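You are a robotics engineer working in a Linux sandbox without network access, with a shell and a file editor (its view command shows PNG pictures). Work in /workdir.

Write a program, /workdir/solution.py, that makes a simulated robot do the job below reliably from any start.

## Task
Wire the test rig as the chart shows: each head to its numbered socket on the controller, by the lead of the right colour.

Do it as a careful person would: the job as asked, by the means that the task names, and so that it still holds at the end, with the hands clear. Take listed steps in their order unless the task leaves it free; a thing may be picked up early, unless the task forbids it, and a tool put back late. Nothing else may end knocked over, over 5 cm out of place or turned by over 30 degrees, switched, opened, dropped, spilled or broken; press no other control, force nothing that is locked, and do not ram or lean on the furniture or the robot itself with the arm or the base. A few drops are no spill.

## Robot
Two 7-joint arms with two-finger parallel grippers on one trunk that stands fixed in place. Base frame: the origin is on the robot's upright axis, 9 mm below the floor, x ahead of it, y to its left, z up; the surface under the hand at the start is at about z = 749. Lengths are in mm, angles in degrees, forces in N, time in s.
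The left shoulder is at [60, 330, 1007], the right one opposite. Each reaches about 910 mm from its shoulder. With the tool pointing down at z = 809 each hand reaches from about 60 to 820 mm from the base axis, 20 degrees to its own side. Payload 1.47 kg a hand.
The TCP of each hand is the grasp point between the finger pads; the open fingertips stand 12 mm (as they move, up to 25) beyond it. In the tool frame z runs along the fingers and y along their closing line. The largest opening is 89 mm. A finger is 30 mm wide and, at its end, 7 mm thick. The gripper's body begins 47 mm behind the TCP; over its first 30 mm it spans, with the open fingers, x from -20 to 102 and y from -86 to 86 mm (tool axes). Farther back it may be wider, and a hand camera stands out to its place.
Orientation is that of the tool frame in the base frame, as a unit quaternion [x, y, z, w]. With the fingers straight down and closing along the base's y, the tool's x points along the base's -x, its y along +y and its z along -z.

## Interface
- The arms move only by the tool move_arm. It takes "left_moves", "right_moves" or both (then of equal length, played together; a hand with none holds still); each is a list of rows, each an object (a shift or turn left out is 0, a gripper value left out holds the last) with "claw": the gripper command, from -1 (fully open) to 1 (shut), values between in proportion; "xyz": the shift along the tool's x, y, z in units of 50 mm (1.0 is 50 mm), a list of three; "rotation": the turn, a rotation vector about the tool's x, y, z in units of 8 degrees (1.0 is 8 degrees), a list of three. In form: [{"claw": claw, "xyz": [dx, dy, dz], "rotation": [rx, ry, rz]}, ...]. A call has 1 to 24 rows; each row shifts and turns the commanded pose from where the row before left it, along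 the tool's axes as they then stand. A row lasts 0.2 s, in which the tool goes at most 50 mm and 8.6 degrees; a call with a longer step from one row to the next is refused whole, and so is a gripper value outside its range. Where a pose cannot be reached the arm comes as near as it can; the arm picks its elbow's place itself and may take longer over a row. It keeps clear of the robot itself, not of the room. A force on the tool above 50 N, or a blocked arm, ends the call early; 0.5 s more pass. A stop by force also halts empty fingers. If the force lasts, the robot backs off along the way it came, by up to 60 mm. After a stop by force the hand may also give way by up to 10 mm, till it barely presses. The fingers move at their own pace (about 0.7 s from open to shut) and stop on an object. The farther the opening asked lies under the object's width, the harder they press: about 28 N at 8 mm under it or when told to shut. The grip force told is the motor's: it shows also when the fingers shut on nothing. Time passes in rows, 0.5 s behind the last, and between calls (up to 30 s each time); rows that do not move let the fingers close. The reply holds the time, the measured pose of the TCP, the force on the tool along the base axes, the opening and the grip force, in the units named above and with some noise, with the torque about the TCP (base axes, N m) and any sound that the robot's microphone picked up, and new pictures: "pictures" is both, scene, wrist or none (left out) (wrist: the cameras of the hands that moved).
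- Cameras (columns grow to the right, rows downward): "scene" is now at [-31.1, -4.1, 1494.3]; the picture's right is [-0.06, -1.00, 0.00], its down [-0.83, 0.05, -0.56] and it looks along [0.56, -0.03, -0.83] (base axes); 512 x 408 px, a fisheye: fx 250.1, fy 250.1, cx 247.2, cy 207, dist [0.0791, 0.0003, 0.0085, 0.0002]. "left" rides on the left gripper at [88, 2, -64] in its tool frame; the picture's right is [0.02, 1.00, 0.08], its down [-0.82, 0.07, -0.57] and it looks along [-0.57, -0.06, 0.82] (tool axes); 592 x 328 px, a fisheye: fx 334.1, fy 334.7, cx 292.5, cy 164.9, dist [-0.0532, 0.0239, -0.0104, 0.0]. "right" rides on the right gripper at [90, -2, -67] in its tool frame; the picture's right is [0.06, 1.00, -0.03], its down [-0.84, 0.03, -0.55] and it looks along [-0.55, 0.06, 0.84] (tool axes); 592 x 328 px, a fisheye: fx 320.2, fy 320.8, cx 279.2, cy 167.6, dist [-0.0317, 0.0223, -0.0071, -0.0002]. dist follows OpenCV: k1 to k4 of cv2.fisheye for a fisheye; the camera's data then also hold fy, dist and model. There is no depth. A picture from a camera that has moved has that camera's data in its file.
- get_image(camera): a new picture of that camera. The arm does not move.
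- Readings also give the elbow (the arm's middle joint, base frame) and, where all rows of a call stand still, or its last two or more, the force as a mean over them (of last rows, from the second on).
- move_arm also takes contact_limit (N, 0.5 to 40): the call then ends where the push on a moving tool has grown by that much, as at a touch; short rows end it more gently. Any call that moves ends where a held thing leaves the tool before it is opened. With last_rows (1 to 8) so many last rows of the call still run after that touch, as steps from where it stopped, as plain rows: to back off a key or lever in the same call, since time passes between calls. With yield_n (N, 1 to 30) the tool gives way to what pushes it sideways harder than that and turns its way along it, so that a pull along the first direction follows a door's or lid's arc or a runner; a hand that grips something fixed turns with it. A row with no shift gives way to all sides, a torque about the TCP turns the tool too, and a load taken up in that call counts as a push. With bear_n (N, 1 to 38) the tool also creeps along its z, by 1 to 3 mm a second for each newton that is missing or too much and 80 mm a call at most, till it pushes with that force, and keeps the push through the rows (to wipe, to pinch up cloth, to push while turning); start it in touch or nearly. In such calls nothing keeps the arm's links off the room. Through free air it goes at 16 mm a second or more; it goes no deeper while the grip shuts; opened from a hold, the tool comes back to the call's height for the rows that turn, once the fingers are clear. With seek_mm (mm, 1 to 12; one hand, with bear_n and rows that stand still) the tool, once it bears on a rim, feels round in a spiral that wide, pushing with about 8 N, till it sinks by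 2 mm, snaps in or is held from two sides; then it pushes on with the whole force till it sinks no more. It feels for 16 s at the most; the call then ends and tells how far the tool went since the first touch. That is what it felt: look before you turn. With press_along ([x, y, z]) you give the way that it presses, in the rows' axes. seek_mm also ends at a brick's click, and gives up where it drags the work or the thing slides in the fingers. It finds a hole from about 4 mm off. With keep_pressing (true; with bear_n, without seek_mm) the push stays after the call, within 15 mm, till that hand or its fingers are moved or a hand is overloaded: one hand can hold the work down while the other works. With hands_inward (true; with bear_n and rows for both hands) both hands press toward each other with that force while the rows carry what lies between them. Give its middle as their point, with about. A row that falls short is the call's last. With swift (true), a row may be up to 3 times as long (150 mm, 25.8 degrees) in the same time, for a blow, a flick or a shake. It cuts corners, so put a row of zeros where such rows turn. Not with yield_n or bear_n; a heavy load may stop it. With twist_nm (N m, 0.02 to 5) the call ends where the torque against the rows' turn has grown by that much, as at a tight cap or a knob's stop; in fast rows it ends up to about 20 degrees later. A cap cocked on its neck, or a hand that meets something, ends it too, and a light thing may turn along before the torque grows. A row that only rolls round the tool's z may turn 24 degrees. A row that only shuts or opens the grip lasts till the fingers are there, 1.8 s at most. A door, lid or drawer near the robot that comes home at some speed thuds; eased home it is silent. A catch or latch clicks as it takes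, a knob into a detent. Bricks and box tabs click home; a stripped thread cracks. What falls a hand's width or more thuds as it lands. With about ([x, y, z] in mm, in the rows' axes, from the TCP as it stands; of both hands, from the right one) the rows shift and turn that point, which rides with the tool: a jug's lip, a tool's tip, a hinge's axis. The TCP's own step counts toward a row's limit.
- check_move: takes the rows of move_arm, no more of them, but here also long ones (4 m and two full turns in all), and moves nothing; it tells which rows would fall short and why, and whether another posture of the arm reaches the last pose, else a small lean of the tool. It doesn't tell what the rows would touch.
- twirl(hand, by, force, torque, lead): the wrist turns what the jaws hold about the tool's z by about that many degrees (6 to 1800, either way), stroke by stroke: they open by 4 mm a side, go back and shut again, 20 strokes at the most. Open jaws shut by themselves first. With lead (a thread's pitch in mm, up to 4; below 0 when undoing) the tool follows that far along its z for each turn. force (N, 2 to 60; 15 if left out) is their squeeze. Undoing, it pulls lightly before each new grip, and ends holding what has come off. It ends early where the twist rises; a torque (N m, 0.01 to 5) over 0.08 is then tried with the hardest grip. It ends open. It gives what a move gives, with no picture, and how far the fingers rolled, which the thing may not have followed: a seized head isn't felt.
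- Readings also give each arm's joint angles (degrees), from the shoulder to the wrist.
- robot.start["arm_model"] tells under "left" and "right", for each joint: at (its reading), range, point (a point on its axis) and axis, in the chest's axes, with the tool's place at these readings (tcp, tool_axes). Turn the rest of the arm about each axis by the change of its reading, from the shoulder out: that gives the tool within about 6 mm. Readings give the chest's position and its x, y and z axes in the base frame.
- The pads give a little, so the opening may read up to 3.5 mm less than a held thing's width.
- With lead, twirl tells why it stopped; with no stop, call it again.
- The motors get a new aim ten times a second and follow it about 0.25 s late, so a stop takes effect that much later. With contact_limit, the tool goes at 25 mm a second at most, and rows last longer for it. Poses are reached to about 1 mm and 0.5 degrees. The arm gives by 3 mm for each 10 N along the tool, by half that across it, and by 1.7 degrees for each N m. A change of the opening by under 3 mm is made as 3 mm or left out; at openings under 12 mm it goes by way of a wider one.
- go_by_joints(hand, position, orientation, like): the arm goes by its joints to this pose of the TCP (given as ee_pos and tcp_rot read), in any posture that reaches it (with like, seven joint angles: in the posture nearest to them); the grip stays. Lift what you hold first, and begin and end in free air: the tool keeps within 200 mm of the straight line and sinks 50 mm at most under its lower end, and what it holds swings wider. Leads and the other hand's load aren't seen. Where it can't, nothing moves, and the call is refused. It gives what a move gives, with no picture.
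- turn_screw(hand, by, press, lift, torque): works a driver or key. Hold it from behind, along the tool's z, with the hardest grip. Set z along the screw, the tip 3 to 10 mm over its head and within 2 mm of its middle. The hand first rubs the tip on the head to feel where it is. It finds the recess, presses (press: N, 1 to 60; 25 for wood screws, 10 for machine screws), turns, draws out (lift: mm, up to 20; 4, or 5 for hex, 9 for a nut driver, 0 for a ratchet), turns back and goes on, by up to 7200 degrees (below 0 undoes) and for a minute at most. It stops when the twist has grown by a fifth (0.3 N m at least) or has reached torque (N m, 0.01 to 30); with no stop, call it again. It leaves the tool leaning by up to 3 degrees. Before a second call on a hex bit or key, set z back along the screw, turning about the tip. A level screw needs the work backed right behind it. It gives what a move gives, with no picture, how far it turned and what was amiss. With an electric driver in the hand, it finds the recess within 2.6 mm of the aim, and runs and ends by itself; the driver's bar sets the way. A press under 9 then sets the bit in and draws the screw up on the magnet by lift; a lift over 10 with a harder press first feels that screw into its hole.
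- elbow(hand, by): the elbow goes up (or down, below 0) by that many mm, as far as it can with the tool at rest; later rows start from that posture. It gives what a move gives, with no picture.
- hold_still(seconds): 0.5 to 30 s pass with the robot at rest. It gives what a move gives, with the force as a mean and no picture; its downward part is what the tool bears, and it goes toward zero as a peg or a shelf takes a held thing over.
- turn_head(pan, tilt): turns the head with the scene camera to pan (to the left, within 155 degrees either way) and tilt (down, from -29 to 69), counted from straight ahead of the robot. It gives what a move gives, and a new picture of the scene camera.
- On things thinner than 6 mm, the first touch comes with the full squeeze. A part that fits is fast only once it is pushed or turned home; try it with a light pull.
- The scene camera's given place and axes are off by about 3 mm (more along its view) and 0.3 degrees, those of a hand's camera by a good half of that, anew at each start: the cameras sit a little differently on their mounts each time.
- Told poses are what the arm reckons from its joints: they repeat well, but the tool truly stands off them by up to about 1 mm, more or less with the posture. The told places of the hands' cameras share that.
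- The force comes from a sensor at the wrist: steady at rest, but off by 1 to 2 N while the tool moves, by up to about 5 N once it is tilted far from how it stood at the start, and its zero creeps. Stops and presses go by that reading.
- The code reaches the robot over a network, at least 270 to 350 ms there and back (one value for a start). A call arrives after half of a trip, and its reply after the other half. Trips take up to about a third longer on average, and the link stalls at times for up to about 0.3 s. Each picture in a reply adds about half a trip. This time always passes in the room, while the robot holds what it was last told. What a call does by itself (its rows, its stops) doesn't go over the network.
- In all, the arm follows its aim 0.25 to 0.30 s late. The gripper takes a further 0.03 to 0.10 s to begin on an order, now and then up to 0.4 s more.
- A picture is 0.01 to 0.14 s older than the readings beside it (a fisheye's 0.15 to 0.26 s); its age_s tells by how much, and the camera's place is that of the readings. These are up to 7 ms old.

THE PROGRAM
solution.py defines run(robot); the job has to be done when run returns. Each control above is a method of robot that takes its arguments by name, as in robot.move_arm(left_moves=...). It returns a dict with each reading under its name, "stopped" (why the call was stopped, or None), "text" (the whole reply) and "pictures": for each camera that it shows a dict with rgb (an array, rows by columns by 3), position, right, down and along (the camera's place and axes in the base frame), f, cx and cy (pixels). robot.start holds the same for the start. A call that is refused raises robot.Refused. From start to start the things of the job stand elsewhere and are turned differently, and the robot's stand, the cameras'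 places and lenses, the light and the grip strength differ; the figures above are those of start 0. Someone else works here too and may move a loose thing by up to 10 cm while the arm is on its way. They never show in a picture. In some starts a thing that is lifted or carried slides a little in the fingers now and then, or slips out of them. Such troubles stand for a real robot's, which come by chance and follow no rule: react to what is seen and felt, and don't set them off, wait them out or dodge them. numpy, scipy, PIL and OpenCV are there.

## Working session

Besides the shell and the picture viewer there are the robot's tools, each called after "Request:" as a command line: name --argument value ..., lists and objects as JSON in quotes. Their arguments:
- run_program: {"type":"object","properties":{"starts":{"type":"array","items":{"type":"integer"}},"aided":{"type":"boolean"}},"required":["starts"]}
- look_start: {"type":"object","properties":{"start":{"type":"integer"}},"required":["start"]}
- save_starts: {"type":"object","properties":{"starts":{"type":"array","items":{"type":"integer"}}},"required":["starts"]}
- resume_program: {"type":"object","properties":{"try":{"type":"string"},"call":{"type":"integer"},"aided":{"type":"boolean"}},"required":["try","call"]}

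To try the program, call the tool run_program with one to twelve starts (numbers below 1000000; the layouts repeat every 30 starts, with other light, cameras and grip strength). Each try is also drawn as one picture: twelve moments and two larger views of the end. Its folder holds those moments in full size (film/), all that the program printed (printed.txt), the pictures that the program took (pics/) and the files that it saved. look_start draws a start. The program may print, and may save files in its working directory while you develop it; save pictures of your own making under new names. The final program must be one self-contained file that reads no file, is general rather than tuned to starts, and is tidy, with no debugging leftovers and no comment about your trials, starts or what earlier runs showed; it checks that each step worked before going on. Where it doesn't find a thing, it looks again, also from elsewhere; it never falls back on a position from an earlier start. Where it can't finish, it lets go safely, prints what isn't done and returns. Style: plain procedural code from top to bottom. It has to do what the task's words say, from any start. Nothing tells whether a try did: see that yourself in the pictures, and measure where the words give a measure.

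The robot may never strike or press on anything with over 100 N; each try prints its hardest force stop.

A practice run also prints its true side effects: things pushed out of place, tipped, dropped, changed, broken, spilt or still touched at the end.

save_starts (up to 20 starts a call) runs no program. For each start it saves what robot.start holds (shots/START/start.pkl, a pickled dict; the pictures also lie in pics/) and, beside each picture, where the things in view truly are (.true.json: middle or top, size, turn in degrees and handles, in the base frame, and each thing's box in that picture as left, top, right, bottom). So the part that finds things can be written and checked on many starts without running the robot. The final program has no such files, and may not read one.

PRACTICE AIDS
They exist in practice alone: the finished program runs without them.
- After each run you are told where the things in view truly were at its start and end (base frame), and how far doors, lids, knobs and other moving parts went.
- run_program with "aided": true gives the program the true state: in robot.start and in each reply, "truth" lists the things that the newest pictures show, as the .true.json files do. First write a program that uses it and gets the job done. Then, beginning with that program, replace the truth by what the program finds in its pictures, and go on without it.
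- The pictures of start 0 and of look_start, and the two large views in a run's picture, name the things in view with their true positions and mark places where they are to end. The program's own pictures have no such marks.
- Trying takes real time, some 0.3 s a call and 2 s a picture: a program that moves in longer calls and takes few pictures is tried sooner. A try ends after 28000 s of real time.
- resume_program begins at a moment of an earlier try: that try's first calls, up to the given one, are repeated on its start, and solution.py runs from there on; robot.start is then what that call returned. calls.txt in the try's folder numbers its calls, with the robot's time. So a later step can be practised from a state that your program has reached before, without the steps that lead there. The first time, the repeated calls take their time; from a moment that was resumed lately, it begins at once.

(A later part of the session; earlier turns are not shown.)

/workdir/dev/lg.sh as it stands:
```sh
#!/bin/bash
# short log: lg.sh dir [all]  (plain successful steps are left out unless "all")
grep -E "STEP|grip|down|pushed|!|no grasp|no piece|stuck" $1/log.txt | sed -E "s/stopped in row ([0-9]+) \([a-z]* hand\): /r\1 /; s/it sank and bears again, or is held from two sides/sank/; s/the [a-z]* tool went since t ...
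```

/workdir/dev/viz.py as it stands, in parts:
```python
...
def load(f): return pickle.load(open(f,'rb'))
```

```bash
cd /workdir; cp -r src src_v3; grep END runs/018_*/log.txt | cut -c1-100; bash dev/lg.sh runs/018_start5 | cut -c1-260
```

```text
runs/018_start0/log.txt:1838.1 END [] steps 24
runs/018_start15/log.txt:1666.2 END [] steps 20
runs/018_start16/log.txt:1675.1 END [] steps 19
runs/018_start18/log.txt:2687.4 END [] steps 33
runs/018_start2/log.txt:1434.7 END [] steps 16
runs/018_start20/log.txt:2283.3 END [('right', 'yellow')] steps 31
runs/018_start28/log.txt:1792.1 END [] steps 20
runs/018_start5/log.txt:3971.4 END [('left', 'blue'), ('left', 'green'), ('left', 'red'), ('left', '
runs/018_start6/log.txt:1653.9 END [] steps 19
runs/018_start8/log.txt:1516.8 END [] steps 17

 29.9 lblue cable shift [-161 272 6] [107 2] 47 crowd 0.0 | down 0.0 | grip 3.3
 107.9 lgreen cable sweep [-30 -47 4] [101 1] 272 crowd 0.02 | down 0.1
 174.9 lgreen cable sweep [-33 148 3] [78 1] 64 crowd 0.0 | down 0.4
 232.9 lgreen plug seat [-85 214 7] [67 0] 0 crowd 0.73 | down 2.9 | grip 12.9 | ! plug_in [the lforearm leant on something up to 68 N hardest press of base trunk or arm so far: 66 N r3 the arm was blocked forearm on somethi | ! push_home [the lforearm leant o
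 375.1 lwhite plug seat [-131 430 7] [100 0] 0 crowd 0.0 | ! [hardest press of base trunk or arm so far: 73 N] | ! look_closely [hardest press of base trunk or arm so far: 73 N] | ! look_closely [hardest press of base trunk or arm so far: 73 N] | ! touch_down 
 499.8 lblue plug seat [-254 216 7] [74 0] 0 crowd 0.08 | ! [hardest press of base trunk or arm so far: 73 N] | ! look_closely [hardest press of base trunk or arm so far: 73 N] | ! look_closely [hardest press of base trunk or arm so far: 73 N] | ! touch_down [
 644.5 lyellow plug seat [-211 230 7] [96 0] 0 crowd 0.08 | ! [hardest press of base trunk or arm so far: 73 N] | ! look_closely [hardest press of base trunk or arm so far: 73 N] | ! look_closely [hardest press of base trunk or arm so far: 73 N] | ! touch_down
 761.0 lwhite plug seat [-188 414 7] [69 0] 0 crowd 0.0 | ! [hardest press of base trunk or arm so far: 73 N] | ! look_closely [hardest press of base trunk or arm so far: 73 N] | ! look_closely [hardest press of base trunk or arm so far: 73 N] | ! touch_down [
 894.3 lred plug seat [-239 346 7] [66 0] 0 crowd 0.09 | ! [hardest press of base trunk or arm so far: 73 N] | ! look_closely [hardest press of base trunk or arm so far: 73 N] | ! look_closely [hardest press of base trunk or arm so far: 73 N] | ! touch_down [h
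1019.9 lyellow plug seat [-194 161 7] [26 0] 0 crowd 0.08 | ! [hardest press of base trunk or arm so far: 73 N] | ! look_closely [hardest press of base trunk or arm so far: 73 N] | ! look_closely [hardest press of base trunk or arm so far: 73 N] | ! touch_down
1139.8 lred plug seat [-251 435 7] [104 0] 0 crowd 0.07 | ! [hardest press of base trunk or arm so far: 73 N] | ! look_closely [hardest press of base trunk or arm so far: 73 N] | ! look_closely [hardest press of base trunk or arm so far: 73 N] | ! touch_down [
1267.2 lred cable shift [-235 343 6] [92 2] 47 crowd 0.01 | ! [hardest press of base trunk or arm so far: 73 N] | ! look_closely [hardest press of base trunk or arm so far: 73 N] | ! look_closely [hardest press of base trunk or arm so far: 73 N] | ! touch_down
1337.3 lwhite cable shift [-190 368 8] [86 -1] 47 crowd 0.0 | ! [hardest press of base trunk or arm so far: 73 N] | ! look_closely [hardest press of base trunk or arm so far: 73 N] | ! look_closely [hardest press of base trunk or arm so far: 73 N] | ! touch_do
1403.5 lwhite plug seat [-224 395 7] [84 0] 0 crowd 0.0 | ! [hardest press of base trunk or arm so far: 73 N] | ! look_closely [hardest press of base trunk or arm so far: 73 N] | ! look_closely [hardest press of base trunk or arm so far: 73 N] | ! touch_down [
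1569.9 lblue cable shift [-252 251 5] [81 -4] 122 crowd 0.07 | ! [hardest press of base trunk or arm so far: 88 N] | ! look_closely [hardest press of base trunk or arm so far: 88 N] | ! look_closely [hardest press of base trunk or arm so far: 88 N] | ! touch_d
1657.4 lgreen cable shift [-250 99 7] [109 4] 130 crowd 0.02 | ! [hardest press of base trunk or arm so far: 88 N] | ! look_closely [hardest press of base trunk or arm so far: 88 N] | ! look_closely [hardest press of base trunk or arm so far: 88 N] | ! touch_d
1734.9 lblue plug seat [-180 359 7] [48 0] 0 crowd 0.0 | ! [hardest press of base trunk or arm so far: 88 N] | ! look_closely [hardest press of base trunk or arm so far: 88 N] | ! look_closely [hardest press of base trunk or arm so far: 88 N] | ! touch_down [h
1848.4 lgreen cable shift [-202 67 19] [47 14] 104 crowd 0.01 | ! [hardest press of base trunk or arm so far: 88 N] | ! look_closely [hardest press of base trunk or arm so far: 88 N] | ! look_closely [hardest press of base trunk or arm so far: 88 N] | ! touch_
1926.8 lgreen plug seat [-281 141 7] [155 0] 0 crowd 0.0 | ! [hardest press of base trunk or arm so far: 88 N] | ! look_closely [hardest press of base trunk or arm so far: 88 N] | ! look_closely [hardest press of base trunk or arm so far: 88 N] | no grasp | ! 
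1978.1 lred plug seat [-128 453 7] [89 0] 0 crowd 0.05 | ! [hardest press of base trunk or arm so far: 88 N] | ! look_closely [hardest press of base trunk or arm so far: 88 N] | ! look_closely [hardest press of base trunk or arm so far: 88 N] | ! touch_down [h
2112.0 lblue cable shift [-286 287 23] [62 3] 121 crowd 0.0 | ! [hardest press of base trunk or arm so far: 88 N] | ! look_closely [hardest press of base trunk or arm so far: 88 N] | ! look_closely [hardest press of base trunk or arm so far: 88 N] | ! touch_do
2169.8 lblue cable shift [-276 215 4] [153 1] 193 crowd 0.0 | ! [hardest press of base trunk or arm so far: 88 N] | ! look_closely [hardest press of base trunk or arm so far: 88 N] | ! look_closely [hardest press of base trunk or arm so far: 88 N] | ! touch_do
2250.4 lblue cable shift [-184 282 66] [155 8] 104 crowd 0.0 | ! [hardest press of base trunk or arm so far: 88 N] | ! look_closely [hardest press of base trunk or arm so far: 88 N] | ! look_closely [hardest press of base trunk or arm so far: 88 N] | ! touch_d
2332.6 rblue cable shift [-259 158 29] [-146 -1] 297 crowd 0.0 | ! [hardest press of base trunk or arm so far: 88 N] | ! look_closely [hardest press of base trunk or arm so far: 88 N] | ! look_closely [hardest press of base trunk or arm so far: 88 N] | ! touch
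2452.8 lblue cable shift [-205 212 4] [26 -4] 407 crowd 0.0 | ! [hardest press of base trunk or arm so far: 88 N] | ! look_closely [hardest press of base trunk or arm so far: 88 N] | ! look_closely [hardest press of base trunk or arm so far: 88 N] | ! touch_do
2545.4 lblue plug shiftR [-205 105 7] [297 0] 0 crowd 0.23 | ! [hardest press of base trunk or arm so far: 88 N] | ! look_closely [hardest press of base trunk or arm so far: 88 N] | ! look_closely [hardest press of base trunk or arm so far: 88 N] | ! touch_dow
2620.1 lred plug seat [-174 438 7] [54 0] 0 crowd 0.05 | ! [hardest press of base trunk or arm so far: 88 N] | ! look_closely [hardest press of base trunk or arm so far: 88 N] | ! look_closely [hardest press of base trunk or arm so far: 88 N] | ! touch_down [h
2756.2 rred plug seat [-268 -139 7] [232 0] 0 crowd 0.09 | ! [hardest press of base trunk or arm so far: 88 N] | ! look_closely [hardest press of base trunk or arm so far: 88 N] | ! look_closely [hardest press of base trunk or arm so far: 88 N] | ! touch_down 
2840.9 lred cable shift [-142 277 6] [75 -1] 57 crowd 0.0 | ! [hardest press of base trunk or arm so far: 88 N] | ! look_closely [hardest press of base trunk or arm so far: 88 N] | ! look_closely [hardest press of base trunk or arm so far: 88 N] | ! touch_down
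2920.8 ryellow plug seat [-170 -374 7] [276 0] 0 crowd 0.12 | ! [hardest press of base trunk or arm so far: 88 N] | ! look_closely [hardest press of base trunk or arm so far: 88 N] | ! look_closely [hardest press of base trunk or arm so far: 88 N] | ! touch_do
3010.1 lred plug seat [-211 173 7] [101 0] 0 crowd 0.0 | ! [hardest press of base trunk or arm so far: 88 N] | ! look_closely [hardest press of base trunk or arm so far: 88 N] | ! look_closely [hardest press of base trunk or arm so far: 88 N] | ! touch_down [h
3153.8 lwhite plug seat [-225 393 7] [53 0] 0 crowd 0.0 | ! [hardest press of base trunk or arm so far: 88 N] | ! look_closely [hardest press of base trunk or arm so far: 88 N] | ! look_closely [hardest press of base trunk or arm so far: 88 N] | ! touch_down [
3283.7 lwhite plug seat [-252 316 7] [75 0] 0 crowd 0.0 | ! [hardest press of base trunk or arm so far: 88 N] | ! look_closely [hardest press of base trunk or arm so far: 88 N] | ! look_closely [hardest press of base trunk or arm so far: 88 N] | ! touch_down [
3429.8 lyellow cable shift [-180 174 5] [101 -3] 65 crowd 0.0 | ! [hardest press of base trunk or arm so far: 88 N] | ! look_closely [hardest press of base trunk or arm so far: 88 N] | ! look_closely [hardest press of base trunk or arm so far: 88 N] | ! touch_
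3507.6 lyellow plug seat [-212 131 7] [123 0] 0 crowd 0.3 | ! [hardest press of base trunk or arm so far: 88 N] | ! look_closely [hardest press of base trunk or arm so far: 88 N] | ! look_closely [hardest press of base trunk or arm so far: 88 N] | ! touch_down
3628.9 rwhite plug seat [-77 -189 7] [299 0] 0 crowd 0.99 | ! [hardest press of base trunk or arm so far: 88 N] | ! look_closely [hardest press of base trunk or arm so far: 88 N] | ! look_closely [hardest press of base trunk or arm so far: 88 N] | ! touch_down
3705.9 lwhite cable shift [-244 264 8] [90 -3] 48 crowd 0.0 | ! [hardest press of base trunk or arm so far: 88 N] | ! look_closely [hardest press of base trunk or arm so far: 88 N] | ! look_closely [hardest press of base trunk or arm so far: 88 N] | ! touch_do
3776.7 lblue plug seat [-251 211 7] [8 0] 0 crowd 0.08 | ! [hardest press of base trunk or arm so far: 88 N] | ! look_closely [hardest press of base trunk or arm so far: 88 N] | ! look_closely [hardest press of base trunk or arm so far: 88 N] | ! touch_down [h
3827.5 lwhite plug seat [-229 312 7] [92 0] 0 crowd 0.0 | ! [hardest press of base trunk or arm so far: 88 N] | ! look_closely [hardest press of base trunk or arm so far: 88 N] | ! look_closely [hardest press of base trunk or arm so far: 88 N] | ! touch_down [
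```

View /workdir/runs/018_start5/film.png

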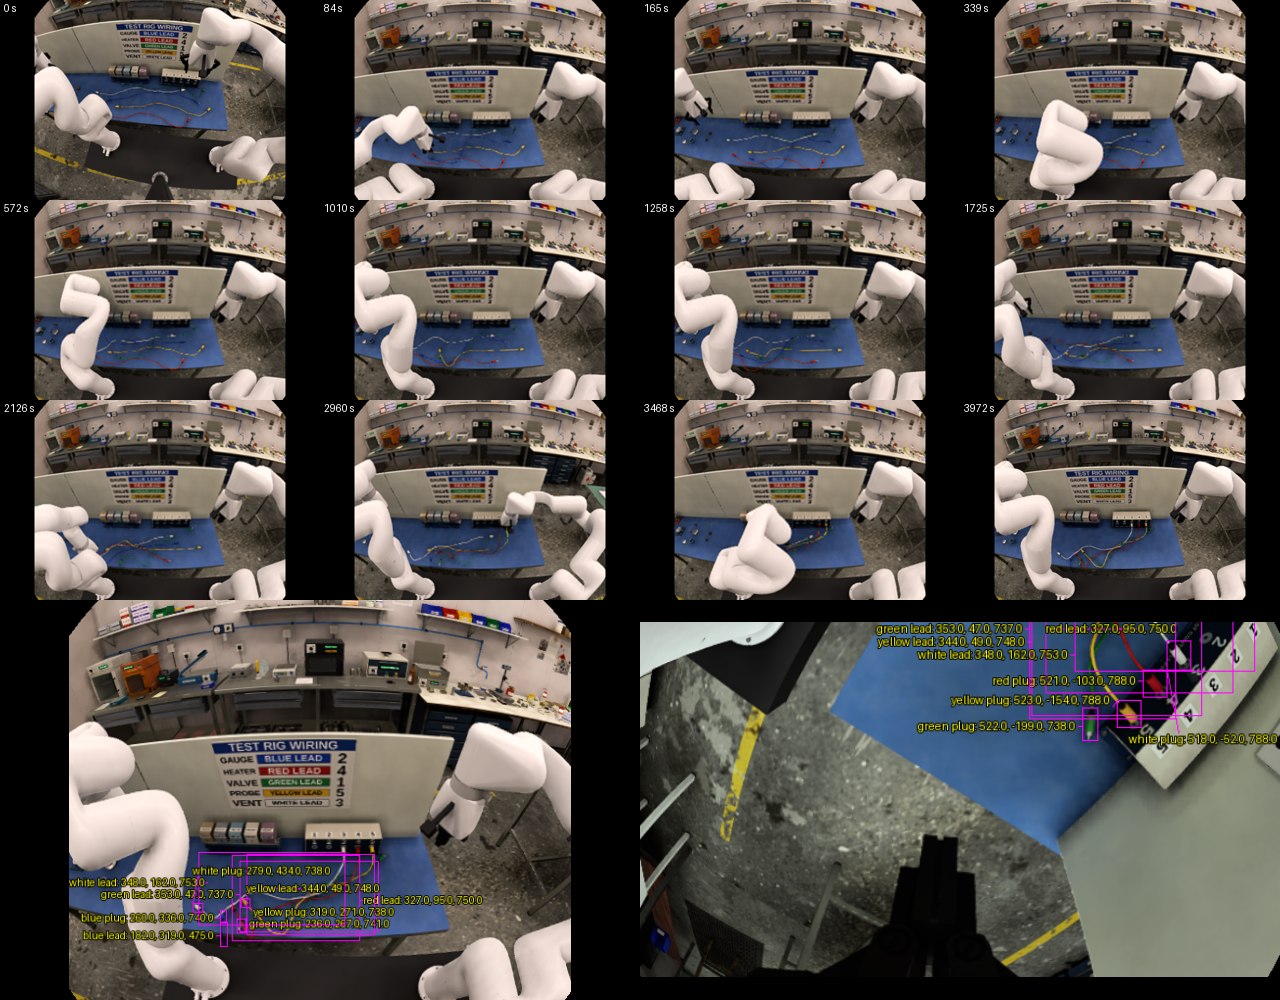

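```bash
cd /workdir && ls runs/018_start5 | grep -v "^w" ; head -c 1500 runs/018_start5/calls.txt; echo; grep -v "hardest press of base, trunk or arm so far: [0-9]* N'\]$" runs/018_start5/log.txt | awk '$1>100 && $1<520' | cut -c1-330 | head -60
```

```text
calls.txt
film
film.png
log.txt
pics
printed.txt
solution.py
1 6.3 s go_by_joints
2 8.9 s move_arm
3 10.9 s turn_head
4 15.1 s move_arm
5 17.2 s move_arm
6 19.8 s move_arm
7 23.9 s move_arm
8 26.3 s move_arm
9 29.9 s move_arm
10 37.1 s check_move
11 38.9 s move_arm
12 39.2 s check_move
13 39.5 s check_move
14 42.0 s move_arm
15 42.2 s get_image
16 42.7 s check_move
17 43.0 s check_move
18 45.3 s move_arm
19 45.6 s get_image
20 46.1 s check_move
21 49.4 s move_arm
22 51.3 s move_arm
23 52.4 s move_arm
24 53.8 s move_arm
25 55.0 s move_arm
26 55.3 s check_move
27 71.9 s move_arm
28 73.1 s move_arm
29 74.5 s move_arm
30 76.2 s move_arm
31 77.2 s move_arm
32 84.0 s move_arm
33 85.9 s move_arm
34 98.7 s move_arm
35 101.7 s move_arm
36 104.3 s move_arm
37 107.9 s move_arm
38 114.7 s check_move
39 117.4 s move_arm
40 117.7 s check_move
41 120.9 s move_arm
42 125.3 s move_arm
43 127.3 s move_arm
44 128.3 s move_arm
45 132.5 s move_arm
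46 133.5 s move_arm
47 135.2 s move_arm
48 136.2 s move_arm
49 143.0 s move_arm
50 144.8 s move_arm
51 165.1 s move_arm
52 168.9 s move_arm
53 171.3 s move_arm
54 174.9 s move_arm
55 181.2 s check_move
56 183.0 s move_arm
57 183.3 s check_move
58 186.2 s move_arm
59 190.6 s move_arm
60 192.5 s move_arm
61 193.6 s move_arm
62 197.7 s move_arm
63 198.7 s move_arm
64 200.3 s move_arm
65 201.4 s move_arm
66 208.2 s move_arm
67 209.8 s move_arm
68 223.2 s move_arm
69 226.2 s move_arm
70 229.2 s move_arm
71 232.9 s move_arm
72 239.1 s check_move
73 240.8 s move_arm
74 241.2 s check_move
75 241.4 s check_move
76 243.9 s
 101.7   pic 20 survey_leads
 104.3   pic 22 survey_leads
 107.9   pic 24 survey_leads
 107.9 plugs {'lb': [-253, 212, 83], 'rb': [-119, -311, -86], 'lr': [-239, 345, 67], 'rr': [-259, -248, -27], 'lg': [-16, 224, 90], 'rg': [-8, -371, -32], 'ly': [-209, 228, 95], 'ry': [-167, -397, -47], 'lw': [-108, 424, 83], 'rw': [-30, -214, -71]} {'lgcw': 1.5, 'lgch': 1.5}
 107.9 STEP ('left', 'green') cable sweep [-30. -47.   4.] [101.   1.] 272 crowd 0.02
 128.3 down 0.1
 168.9   pic 26 survey_leads
 171.3   pic 28 survey_leads
 174.9   pic 30 survey_leads
 174.9 plugs {'lb': [-254, 215, 73], 'rb': [-118, -312, -85], 'lr': [-239, 345, 68], 'rr': [-258, -250, -26], 'lg': [-18, 210, 78], 'rg': [-8, -372, -30], 'ly': [-209, 229, 94], 'ry': [-167, -398, -45], 'lw': [-129, 427, 96], 'rw': [-59, -210, -67]} {'lgcw': 1.2, 'lgch': 2.1}
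 174.9 STEP ('left', 'green') cable sweep [-33. 148.   3.] [78.  1.] 64 crowd 0.0
 193.6 down 0.4
 226.2   pic 32 survey_leads
 229.2   pic 34 survey_leads
 232.9   pic 36 survey_leads
 232.9 plugs {'lb': [-255, 215, 71], 'rb': [-119, -312, -87], 'lr': [-240, 345, 67], 'rr': [-259, -248, -25], 'lg': [-84, 214, 66], 'rg': [-8, -372, -31], 'ly': [-210, 229, 95], 'ry': [-167, -398, -46], 'lw': [-131, 429, 100], 'rw': [-62, -210, -68]} {'lgch': 2.5, 'lgcw': 2.8, 'lgph': 1.5, 'lgpe': 1.3}
 232.9 STEP ('left', 'green') plug seat [-85. 214.   7.] [67.  0.] 0 crowd 0.73
 243.9   pic 37 spot_again yellow plug [301.0, 355.0, 738.0] tilt 90 in tool [ 36.5  23.1 174.1]
 243.9 spot 0.91 [427.1 347.6 737.8  63.8   0. ]
 247.2   pic 38 spot_again green plug [427.0, 348.0, 738.0] tilt 90 in tool [-6.2  0.1 88.8]
 247.2 spot 1.0 [427.  347.6 737.8  65.1   0. ]
 247.2 crossed [426.9 347.5 737.7  64.6   0.6] over lying -0.1
 254.1 down 2.9
 256.8 grip 12.9 held [-6.3 -0.6 22.2] angles [65.4  0.1 -0.2]
 269.3   pic 39 plug_in green plug [477.0, 326.0, 821.0] tilt 91 in tool [-6.5 -0.2 21.9]
 269.3 front roll 0 err [ 0.6 -0.3  0.1] hole [-0.   0.2 -1. ] [-140.1, -34.1, 125.8, 108.0, -146.2, -54.2, -27.2]
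 271.6     ! plug_in ['the left forearm leant on something, up to 68 N', 'hardest press of base, trunk or arm so far: 66 N', 'stopped in row 3 (left hand): the arm was blocked (forearm on something outside)']
 274.9     ! push_home ['the left forearm leant on something, up to 54 N', 'hardest press of base, trunk or arm so far: 66 N', 'stopped in row 9 (left hand): the arm was blocked (forearm on something outside)']
 276.5     ! push_home ['the left forearm leant on something, up to 16 N', 'hardest press of base, trunk or arm so far: 66 N', 'stopped in row 4 (left hand): the arm was blocked (forearm on something outside)']
 278.5     ! push_home ['the left forearm leant on something, up to 68 N', 'hardest press of base, trunk or arm so far: 66 N', 'stopped in row 3 (left hand): the arm was blocked (forearm on something outside)']
 280.9     ! push_home ['the left forearm leant on something, up to 54 N', 'hardest press of base, trunk or arm so far: 66 N', 'stopped in row 4 (left hand): the arm was blocked (forearm on something outside)']
 283.3     ! push_home ['the left forearm leant on something, up to 55 N', 'hardest press of base, trunk or arm so far: 66 N', 'stopped in row 4 (left hand): the arm was blocked (forearm on something outside)']
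 284.9     ! push_home ['the left forearm leant on something, up to 17 N', 'hardest press of base, trunk or arm so far: 66 N', 'stopped in row 5 (left hand): the arm was blocked (forearm on something outside)']
 287.0     ! push_home ['the left forearm leant on something, up to 72 N', 'hardest press of base, trunk or arm so far: 72 N', 'stopped in row 3 (left hand): the arm was blocked (forearm on something outside)']
 289.7     ! push_home ['the left forearm leant on something, up to 74 N', 'hardest press of base, trunk or arm so far: 73 N', 'stopped in row 6 (left hand): the arm was blocked (forearm on something outside)']
 291.9     ! push_home ['the left forearm leant on something, up to 59 N', 'hardest press of base, trunk or arm so far: 73 N', 'stopped in row 4 (left hand): the arm was blocked (forearm on something outside)']
 294.1     ! push_home ['the left forearm leant on something, up to 26 N', 'hardest press of base, trunk or arm so far: 73 N', 'stopped in row 3 (left hand): the arm was blocked (forearm on something outside)']
 296.3     ! push_home ['the left forearm leant on something, up to 56 N', 'hardest press of base, trunk or arm so far: 73 N', 'stopped in row 4 (left hand): the arm was blocked (forearm on something outside)']
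 298.9     ! push_home ['the left forearm leant on something, up to 58 N', 'hardest press of base, trunk or arm so far: 73 N', 'stopped in row 5 (left hand): the arm was blocked (forearm on something outside)']
 301.4     ! push_home ['the left forearm leant on something, up to 56 N', 'hardest press of base, trunk or arm so far: 73 N', 'stopped in row 5 (left hand): the arm was blocked (forearm on something outside)']
 301.4 pushed 38 snap False [-1.9, 11.3, -12.1, -0.4, -1.4, 16.4, -11.8, 7.4, -6.1, -5.4, -4.9, 3.0, 3.3] lean 0.8
 301.4 stuck [-34.7 -22.2  -3.8]
 308.3     ! plug_in ['the left forearm leant on something, up to 16 N', 'hardest press of base, trunk or arm so far: 73 N', 'stopped in row 2 (left hand): the arm was blocked (forearm on something outside)']
 310.4     ! do_step ['the left forearm leant on something, up to 58 N', 'hardest press of base, trunk or arm so far: 73 N', 'stopped in row 3 (left hand): the arm was blocked (forearm on something outside)']
 313.9     ! push_home ['the left forearm leant on something, up to 58 N', 'hardest press of base, trunk or arm so far: 73 N', 'stopped in row 10 (left hand): the arm was blocked (forearm on something outside)']
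 316.3     ! push_home ['the left forearm leant on something, up to 54 N', 'hardest press of base, trunk or arm so far: 73 N', 'stopped in row 5 (left hand): the arm was blocked (forearm on something outside)']
 316.3 pushed 14 snap False [0.3, -1.8] lean 0.9
 316.3 stuck [-33.3  -3.4  -0.6]
 368.9   pic 41 survey_leads
 371.5   pic 43 survey_leads
 375.1   pic 45 survey_leads
 375.1 plugs {'lb': [-254, 215, 72], 'rb': [-118, -311, -86], 'lr': [-240, 345, 67], 'rr': [-259, -247, -27], 'lg': [-238, 162, 78], 'rg': [-5, -370, -48], 'ly': [-210, 229, 94], 'ry': [-167, -397, -47], 'lw': [-131, 430, 100], 'rw': [-62, -211, -72]} {'lwch': 2.4, 'lbch': 2.8, 'lych': 2.4, 'lrch': 2.4, 'lgpe': 2.2, 'lbpe': 2.1,
 375.1 STEP ('left', 'white') plug seat [-131.  430.    7.] [100.   0.] 0 crowd 0.0
 387.0   pic 46 spot_again red plug [265.0, 470.0, 737.0] tilt 90 in tool [ 66.4  24.1 175.8]
 387.0 spot 0.9 [369.1 559.2 737.8  99.1   0. ]
 390.3   pic 47 spot_again white plug [369.0, 559.0, 738.0] tilt 90 in tool [-6.1 -0.  88.3]
 390.3 spot 0.92 [368.6 559.1 737.8 102.7   0. ]
 390.3 crossed [368.7 558.4 738.6 101.5   2.2] over lying 0.9
 396.4     ! touch_down ['hardest press of base, trunk or arm so far: 73 N', 'stopped in row 6 (left hand): the force on the tool changed by as much as was asked']
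 397.4 down -0.9
```

```bash
cd /workdir && for d in runs/018_*; do echo $d; grep front $d/log.txt | sed -E 's/.*\] (\[[^]]*\])$/\1/; s/.*None (\[[^]]*\])$/\1/; s/\.[0-9]//g; s/ //g' | head -10 | tr '\n' ' '; echo; done
```

```text
runs/018_start0
[116,-27,-110,121,-33,52,-156] [64,25,-39,108,19,51,-166] [25,11,-17,122,4,45,-176] [15,12,0,119,-0,46,-165] [14,15,8,115,-4,47,-156] [65,24,-44,118,23,45,-170] [60,19,-44,123,19,42,-174] [43,14,-31,127,10,39,-174] [35,22,-7,112,2,43,-151] [20,10,-15,129,4,38,-175] 
runs/018_start15
[84,-49,-86,133,-57,64,-143] [74,-42,-92,129,-51,59,-163] [73,2,-66,137,2,40,-170] [36,0,-32,137,-14,42,-162] [78,-23,-93,134,-31,46,-169] [28,41,23,86,-19,55,-126] [13,24,21,113,-13,43,-141] [16,29,24,105,-17,46,-133] [-4,22,34,119,-19,41,-141] [-95,-46,127,95,41,58,-165] 
runs/018_start16
[-26,61,68,76,-57,77,-141] [-38,57,65,80,-53,74,-152] [-45,56,60,77,-49,72,-165] [-39,53,57,80,-45,70,-161] [-41,51,52,77,-41,69,-168] [151,-52,-123,79,-45,69,-150] [7,54,28,70,-7,48,-150] [-7,42,27,85,-22,56,-151] [0,52,34,71,-30,64,-140] [-5,46,33,80,-28,59,-144] 
runs/018_start18
[88,-42,-84,139,-52,57,-136] [136,-18,-110,130,-25,45,-132] [81,-51,-83,138,-59,65,-139] [119,-10,-101,136,-16,41,-146] [12,10,1,132,-0,35,-169] [94,-15,-84,140,-24,42,-147] [43,13,-23,129,8,36,-170] [26,23,10,114,-7,41,-142] [9,19,23,120,-13,40,-143] [-25,24,53,124,-29,42,-136] 
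runs/018_start2
[45,-0,-34,137,-1,41,-165] [65,-7,-71,139,-9,41,-176] [54,7,-29,128,4,43,-155] [97,-72,-79,132,-71,85,-125] [115,-42,-89,129,-50,61,-122] [48,10,-29,132,7,37,-168] [29,20,7,116,-5,42,-142] [16,6,-4,135,0,36,-170] [12,12,12,127,-4,39,-154] [6,17,25,122,-12,40,-142] 
runs/018_start20
[-2,18,3,114,-2,45,-174] [-36,22,34,113,-16,46,-171] [-27,40,56,102,-40,58,-133] [-39,31,52,111,-31,51,-148] [-34,36,55,107,-37,55,-140] [146,-50,-117,100,-52,61,-134] [153,-53,-116,96,-54,63,-130] [55,44,-33,87,27,55,-168] [45,37,-23,94,17,50,-167] 
runs/018_start28
[40,20,-26,114,12,45,-175] [26,21,-5,110,2,47,-161] [13,16,-5,117,2,44,-175] [18,25,9,104,-6,49,-150] [-29,18,32,117,-14,45,-170] [138,-42,-115,115,-49,54,-129] [119,-43,-108,120,-53,55,-138] [131,-37,-116,119,-45,50,-136] [49,29,-25,106,16,45,-161] [12,16,-7,124,3,37,-176] 
runs/018_start5
[-140,-34,125,108,-146,-54,-27] [-124,-40,122,103,-140,-57,-14] [-155,-38,122,106,-140,-56,-46] [-125,-42,113,108,-133,-59,-29] [-119,-47,111,104,-130,-62,-23] [-145,-35,121,109,-142,-54,-38] [-126,-42,114,108,-134,-59,-28] [-144,-37,118,109,-139,-56,-41] [-121,-44,115,104,-133,-60,-20] [-153,-39,119,106,-137,-57,-49] 
runs/018_start6
[116,-37,-104,123,-46,54,-145] [104,-37,-105,121,-45,55,-160] [112,-31,-108,123,-38,50,-157] [61,17,-41,122,16,43,-175] [36,12,-23,125,7,42,-176] [70,32,-37,107,24,47,-154] [71,16,-55,134,21,36,-174] [56,15,-34,129,12,37,-161] [36,21,-3,116,0,40,-142] [36,16,-9,123,2,38,-148] 
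runs/018_start8
[132,-40,-112,112,-45,57,-143] [41,22,-26,112,13,46,-176] [-20,19,25,115,-12,45,-171] [-46,26,47,114,-25,48,-168] [114,-40,-114,110,-44,57,-163] [48,23,-33,119,18,40,-172] [32,30,-1,101,-0,45,-145] [13,23,8,114,-6,41,-150] [5,43,37,91,-31,55,-123] [-110,-37,130,107,36,50,-173] 
```

```bash
cd /workdir && ls shots | head -3; python3 -c "
import pickle,numpy as np
s=pickle.load(open('shots/5/start.pkl','rb'))
m=s['arm_model']
for h in ('left','right'):
    print(h, {k:v for k,v in m[h].items() if k!='joints'} if isinstance(m[h],dict) else type(m[h]))
    for j in m[h]['joints']: print(j)
print(s['left_joint angles'], s['left_elbow'])
import glob
for i in range(30):
    s=pickle.load(open(f'shots/{i}/start.pkl','rb'))
    print(i,np.round(s['left_joint angles']).astype(int),np.round(s['right_joint angles']).astype(int))
"
```

```text
0
1
10
left {'at': [-63.9, -15.34, 5.85, 114.55, 1.52, 80.61, 121.48], 'range': [[-175.0, 175.0], [-116.0, 118.0], [-175.0, 175.0], [-3.0, 181.0], [-175.0, 175.0], [-95.0, 178.0], [-175.0, 175.0]], 'point': [[60.0, 330.0, 0.0], [60.0, 330.0, 0.0], [25.9, 260.4, 282.6], [52.9, 303.3, 296.4], [237.8, 601.1, 317.6], [237.8, 601.1, 317.6], [277.5, 666.0, 220.7]], 'axis': [[0.0, 0.0, -1.0], [-0.898, 0.44, 0.0], [0.1164, 0.2375, -0.9644], [-0.8501, 0.526, 0.027], [-0.5156, -0.8415, 0.1613], [-0.8526, 0.5226, 0.0009], [-0.0002, -0.002, 1.0]], 'slides': [False, False, False, False, False, False, False], 'tcp': [277.6, 666.3, 70.9], 'tool_axes': [[-1.0, 0.0004, -0.0002], [0.0004, 1.0, 0.002], [0.0002, 0.002, -1.0]]}Traceback (most recent call last):
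  File "<string>", line 7, in <module>
    for j in m[h]['joints']: print(j)
             ~~~~^^^^^^^^^^
KeyError: 'joints'
```

```bash
cd /workdir && bash dev/lg.sh runs/018_start20 | cut -c1-260; grep -n "plugs" runs/018_start20/log.txt | tail -n 18 | cut -c1-260
```

```text
 40.5 lwhite plug shift [-90 334 7] [94 0] 0 crowd 0.01 | down 0.6 | grip 12.8
 116.6 lyellow cable shift [-59 114 6] [11 0] 97 crowd 0.0 | down 0.3 | grip 3.5
 219.1 rwhite cable shift [-223 -154 7] [-3 1] 199 crowd 0.0 | down -3.4 | grip 3.2
 302.6 lgreen plug shift [-118 200 7] [76 0] 0 crowd 0.31 | down 0.6 | grip 12.8
 380.8 lyellow cable shift [-254 17 9] [168 -10] 282 crowd 0.17 | down 0.4 | grip 2.8 | ! shift_lead [r3 F]
 458.8 lyellow cable shift [-247 17 20] [-179 7] 284 crowd 0.0 | down -7.0 | grip 2.8 | ! shift_lead [r3 F]
 545.8 lyellow cable shift [-218 -3 8] [156 10] 309 crowd 0.69 | down 4.2 | grip 3.2 | ! shift_lead [r7 F]
 640.3 lyellow cable shift [-191 22 25] [-177 4] 374 crowd 0.0 | down -7.4 | grip 2.8
 730.1 lred plug seat [-280 216 7] [72 0] 0 crowd 0.09 | down 0.4 | grip 12.8 | pushed 26 snap True [6.0 2.0 1.0 4.2] | ! let_go [r1 F]
 844.6 lyellow cable shift [-253 67 13] [132 -1] 514 crowd 0.0 | down -6.3 | grip 2.8
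 941.1 lyellow plug shiftR [-215 39 7] [204 0] 0 crowd 0.07 | down 4.4 | grip 12.8
1023.8 lyellow plug shiftR [-197 390 7] [193 0] 0 crowd 0.16 | down -0.0 | grip 12.8
1094.0 lblue plug seat [-81 369 7] [103 0] 0 crowd 0.16 | down 0.4 | grip 12.8 | pushed 20 snap True [6.5 2.0 4.9] | ! let_go [r1 F]
1303.4 lgreen plug seat [-242 370 7] [85 0] 0 crowd 0.06 | down 0.3 | grip 12.8 | pushed 26 snap True [5.7 1.5 1.1 3.9] | ! let_go [r1 F]
1405.0 lyellow plug seat [-171 405 7] [167 0] 0 crowd 0.16 | down 0.5 | grip 12.8 | pushed 26 snap True [5.5 2.5 2.4 2.2] | ! let_go [r2 F] | ! withdraw [r2 F]
1526.2 rwhite plug shiftR [-301 -202 7] [148 0] 0 crowd 0.0 | down 0.1 | grip 12.8
1601.6 rgreen plug shift [-62 -207 7] [328 0] 0 crowd 0.0 | down -0.0 | grip 12.8
1682.0 rblue plug shift [-124 -233 7] [314 0] 0 crowd 0.28 | down 3.3 | grip 12.8
144: 844.6 plugs {'lb': [-81, 369, 101], 'rb': [-120, -231, -50], 'rr': [-241, -315, -96], 'lg': [-240, 369, 84], 'rg': [-57, -219, -32], 'ry': [-202, -69, -83], 'lw': [-222, 272, 102], 'rw': [-300, -202, 130]} {'lych': 3.0}
159: 941.1 plugs {'lb': [-81, 370, 101], 'rb': [-121, -232, -54], 'rr': [-240, -315, -95], 'lg': [-241, 369, 86], 'rg': [-57, -219, -32], 'ly': [-214, 38, -156], 'lw': [-223, 272, 104], 'rw': [-301, -203, 133]} {'rych': 2.2, 'lych': 2.5, 'lyph': 0.4}
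171:1023.8 plugs {'lb': [-81, 370, 103], 'rb': [-120, -234, -53], 'rr': [-240, -315, -97], 'lg': [-241, 370, 86], 'rg': [-57, -219, -33], 'ly': [-197, 389, -167], 'lw': [-223, 272, 104], 'rw': [-300, -202, 128]} {'lych': 2.3, 'rych': 1.9, 'lyph': 0.8}
182:1094.0 plugs {'lb': [-81, 368, 103], 'rb': [-120, -232, -53], 'rr': [-240, -314, -96], 'lg': [-240, 369, 86], 'rg': [-57, -218, -33], 'ly': [-171, 405, 165], 'lw': [-223, 271, 104], 'rw': [-301, -203, 132]} {'rych': 1.7}
214:1198.7 plugs {'rb': [-124, -233, -59], 'rr': [-240, -315, -94], 'lg': [-241, 370, 86], 'rg': [-58, -218, -32], 'ly': [-170, 405, 166], 'lw': [-223, 271, 104], 'rw': [-302, -203, 134]} {'rych': 1.8}
233:1303.4 plugs {'rb': [-124, -233, -62], 'rr': [-241, -315, -97], 'lg': [-241, 369, 84], 'rg': [-57, -219, -32], 'ly': [-172, 405, 165], 'rw': [-300, -202, 149]} {}
267:1405.0 plugs {'rb': [-124, -232, -62], 'rr': [-240, -315, -95], 'rg': [-61, -204, -39], 'ly': [-171, 404, 166], 'rw': [-300, -202, 150]} {'rych': 1.8}
288:1526.2 plugs {'rb': [-123, -235, -63], 'rr': [-240, -315, -95], 'rg': [-61, -204, -39], 'rw': [-301, -202, 147]} {'rbch': 0.6, 'rwch': 0.8, 'rgch': 0.6, 'rbph': 0.6, 'rgph': 0.4, 'rwph': 0.3}
300:1601.6 plugs {'rb': [-124, -233, -45], 'rr': [-241, -315, -95], 'rg': [-61, -207, -31], 'rw': [-225, -403, -171]} {'rbch': 1.0, 'rgch': 0.5, 'rych': 1.4, 'rgcw': 1.3, 'rbph': 1.0, 'rgph': 0.4}
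312:1682.0 plugs {'rb': [-124, -233, -45], 'rr': [-240, -314, -96], 'rg': [-259, -186, -107], 'rw': [-225, -402, -172]} {'rbch': 1.4, 'rych': 1.4, 'rbph': 0.8}
324:1757.7 plugs {'rb': [-242, -198, -97], 'rr': [-239, -315, -96], 'rg': [-273, -195, -103], 'rw': [-224, -405, -177]} {}
343:1840.8 plugs {'rb': [-230, -196, -109], 'rg': [-272, -197, -114], 'rw': [-225, -405, -172]} {'rych': 1.4}
362:1945.3 plugs {'rb': [-230, -196, -115], 'rg': [-272, -197, -117]} {'rych': 1.4}
381:2056.0 plugs {'rb': [-231, -196, -120]} {}
400:2144.1 plugs {} {'rych': 1.3}
423:2186.2 plugs {} {'rych': 1.4}
446:2227.2 plugs {} {'rych': 1.5}
469:2252.3 plugs {} {'rych': 1.4}
```

View /workdir/runs/018_start20/film.png

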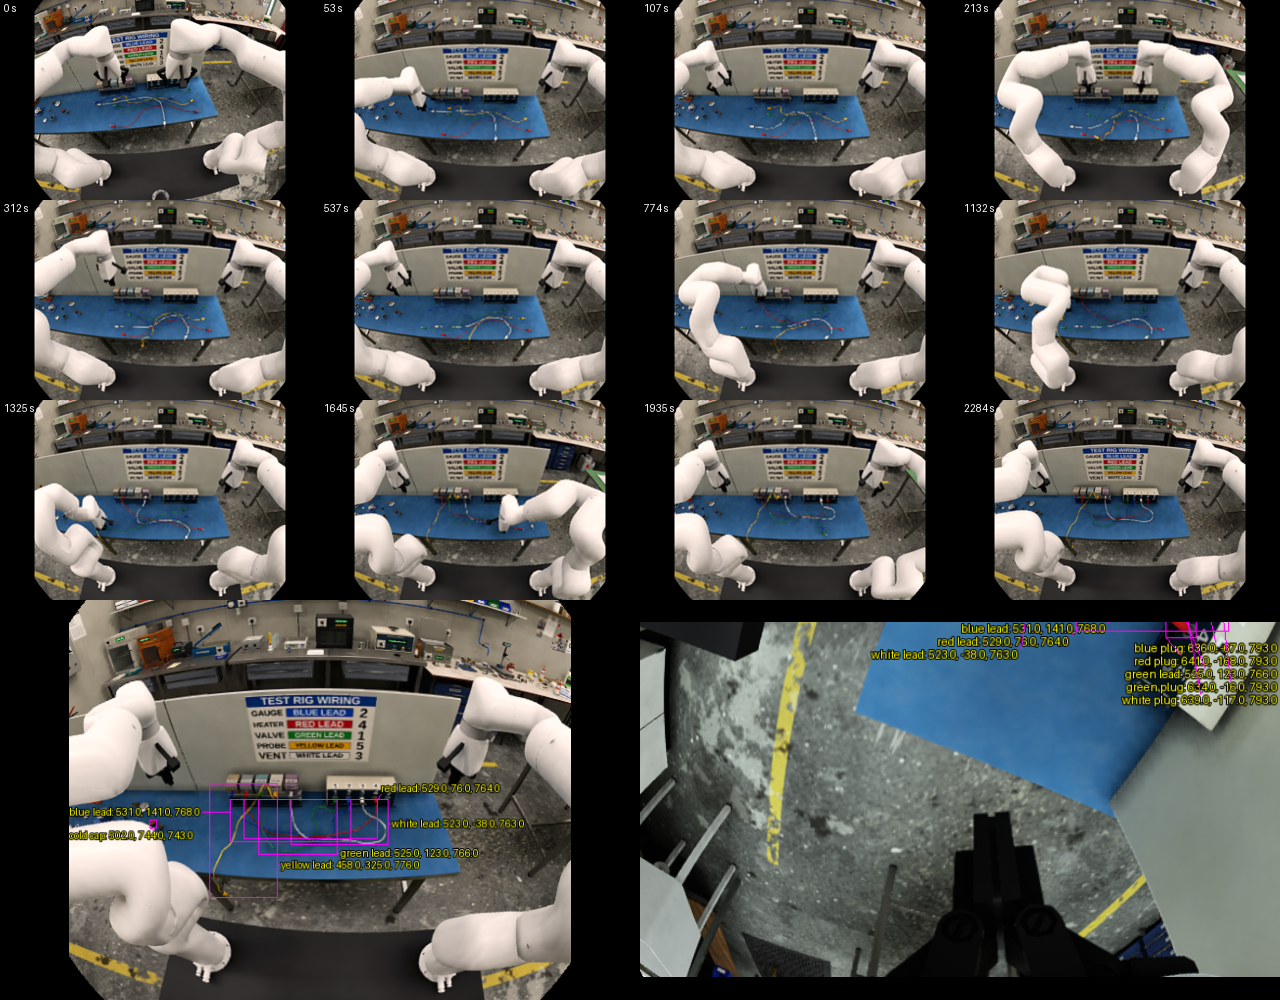

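```bash
cd /workdir && for s in 0 18 6; do echo "== $s"; bash dev/lg.sh runs/018_start$s | sed -E 's/ crowd / c/; s/ \| down [-0-9.]+ \| grip/ g/; s/ snap True \[[^]]*\]//; s/ shift/ sh/; s/^ *([0-9]+)\.[0-9]/\1/' | cut -c1-200; done
```

```text
== 0

62 lgreen cable sh [-70 148 4] [55 0] 128 c0.0 g 3.6
142 lyellow plug sh [-96 264 7] [30 0] 0 c0.0 g 13.2
218 lblue cable sweep [-34 94 4] [62 0] 99 c0.0 | down -0.3
280 lblue cable sh [-79 137 6] [50 3] 46 c0.0 g 3.3
704 lyellow plug seat [-160 413 7] [103 0] 0 c0.05 g 13.2 | pushed 20 | ! let_go [r1 F]
807 ryellow plug sh [-65 -201 7] [276 0] 0 c0.03 g 13.5
885 rgreen cable sh [-80 -207 11] [-10 -1] 51 c0.0 g 2.7
1144 rred cable sh [-180 -105 7] [-109 -0] 252 c0.0 g 3.3
1226 rred plug shR [-282 -192 7] [123 0] 0 c0.07 g 13.2
1299 rred plug seat [-194 -256 7] [181 0] 0 c0.17 g 13.5 | pushed 26 | ! let_go [r1 F]
1396 ryellow cable sh [-246 -226 8] [-96 -3] 46 c0.16 g 3.6 | ! shift_lead [r10 F]
1470 rgreen plug seat [-116 -421 7] [283 0] 0 c0.81 g 0.0
1520 rgreen cable sh [-105 -69 33] [-95 -6] 353 c0.03 g 2.7 | ! shift_lead [r4 F]
1596 ryellow cable sh [-138 -305 6] [-93 3] 86 c0.0 g 3.3
1760 ryellow plug seat [-226 -311 7] [279 0] 0 c0.1 g 13.5 | pushed 20 | ! let_go [r1 F]
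== 18

38 lwhite plug sh [-163 360 7] [93 0] 0 c0.0 g 13.2
116 lgreen plug sh [-78 313 7] [97 0] 0 c0.09 g 13.2
197 lblue cable sh [-42 22 5] [52 2] 185 c0.0 | no grasp
251 lred cable sh [-143 222 6] [95 -1] 47 c0.02 g 3.2
327 lblue cable sh [-84 -58 3] [79 1] 267 c0.0 g 3.5
421 lblue plug sh [-106 63 7] [48 0] 0 c0.08 g 13.2
504 rwhite cable sh [-114 -37 8] [1 1] 285 c0.28 g 2.8 | ! shift_lead [r3 F]
581 rwhite cable sh [-73 -43 10] [26 -4] 270 c0.0 g 2.8 | ! shift_lead [r3 F] | ! lay_down [r2 F]
655 rwhite cable sh [-185 -24 8] [-27 1] 329 c0.03 g 2.8 | ! shift_lead [r4 F]
737 rwhite cable sh [-107 -69 7] [13 1] 302 c0.0 g 3.2 | ! shift_lead [r2 F]
811 rwhite cable sh [-193 -66 16] [-32 5] 333 c0.0 g 2.8 | ! shift_lead [r3 F]
885 rwhite cable sh [-228 -55 12] [-38 8] 373 c0.01 g 2.8 | ! shift_lead [r4 F]
962 rwhite cable sh [-221 -85 16] [-7 -1] 381 c0.0 g 2.8 | ! shift_lead [r3 F]
1119 lwhite plug seat [-271 184 7] [88 0] 0 c0.0 g 13.2 | pushed 20 | ! let_go [r1 F]
1221 rwhite cable sh [-214 -27 5] [-102 -6] 409 c0.0 g 3.2 | ! shift_lead [r5 F]
1386 lyellow plug seat [-199 267 7] [118 0] 0 c0.1 g 13.2 | pushed 26 | ! let_go [r1 F]
1486 rwhite cable sh [-121 -96 8] [-166 -5] 438 c0.01 g 2.8 | ! shift_lead [r2 F] | ! lay_down [r1 F]
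1637 rwhite cable sh [-171 10 24] [-144 -35] 466 c0.0 g 2.8 | ! shift_lead [r4 F]
1716 rwhite cable sh [-155 30 46] [-147 -25] 493 c0.0 g 2.8 | ! shift_lead [r3 F]
1793 lgreen plug seat [-222 205 7] [76 0] 0 c1.1 g 13.5 | pushed 20 | ! let_go [r1 F] | ! withdraw [r1 F]
1901 rred cable sh [-150 -126 3] [-94 -0] 80 c0.02 g 3.2
1979 rgreen cable sh [-73 -37 3] [-55 -0] 277 c0.01 g 3.5 | ! shift_lead [r10 F]
2065 rgreen plug sh [-78 -178 7] [257 0] 0 c0.1 g 13.5
2140 rred plug seat [-242 -266 7] [300 0] 0 c0.15 g 13.2 | pushed 29 | ! let_go [r1 F]
2243 rgreen plug seat [-220 -203 7] [220 0] 0 c0.12 g 13.2 | pushed 26 | ! let_go [r1 F]
2350 rblue plug seat [-177 -204 7] [272 0] 0 c0.79 g 13.2 | pushed 26 | ! let_go [r1 F]
2448 rwhite cable sh [-258 -13 4] [-72 2] 375 c0.0 g 2.8 | ! shift_lead [r8 F]
2529 rwhite cable sh [-220 6 22] [23 13] 171 c0.0 g 2.8 | ! shift_lead [r4 F]
== 6

23 lblue cable sh [-136 206 3] [88 3] 56 c0.0 g 3.2
99 lwhite cable sh [-70 182 3] [73 -1] 260 c0.0 g 3.2
181 lwhite plug sh [-101 335 7] [349 0] 0 c0.0 g 13.2
255 rwhite plug sh [-86 -87 7] [328 0] 0 c0.0 g 13.2
335 lgreen cable sweep [-32 134 3] [75 1] 206 c0.0 | down -0.8
395 lgreen cable sh [-71 242 5] [56 0] 103 c0.0 g 3.6
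468 lgreen plug seat [-155 413 7] [116 0] 0 c0.0 g 13.2 | pushed 20 | ! let_go [r1 F]
568 lblue plug seat [-251 366 7] [89 0] 0 c0.15 g 13.2 | pushed 26 | ! let_go [r1 F]
856 lyellow cable sh [-216 87 5] [71 1] 82 c0.01 g 3.2
934 lyellow plug seat [-251 219 7] [106 0] 0 c0.17 g 13.2 | pushed 20 | ! let_go [r1 F]
1033 rblue plug sh [-126 -224 7] [269 0] 0 c0.09 g 13.2
1110 rgreen plug seat [-74 -155 7] [271 0] 0 c0.09 g 13.2 | pushed 26 | ! let_go [r1 F]
1212 ryellow plug seat [-229 -381 7] [259 0] 0 c0.04 g 12.8 | pushed 14 | ! let_go [r1 F] | ! withdraw [r1 F]
1318 rred plug seat [-260 -310 7] [253 0] 0 c0.1 g 13.2 | pushed 26 | ! let_go [r1 F]
1501 rwhite cable sh [-220 -91 5] [-75 2] 49 c0.0 g 3.2
```

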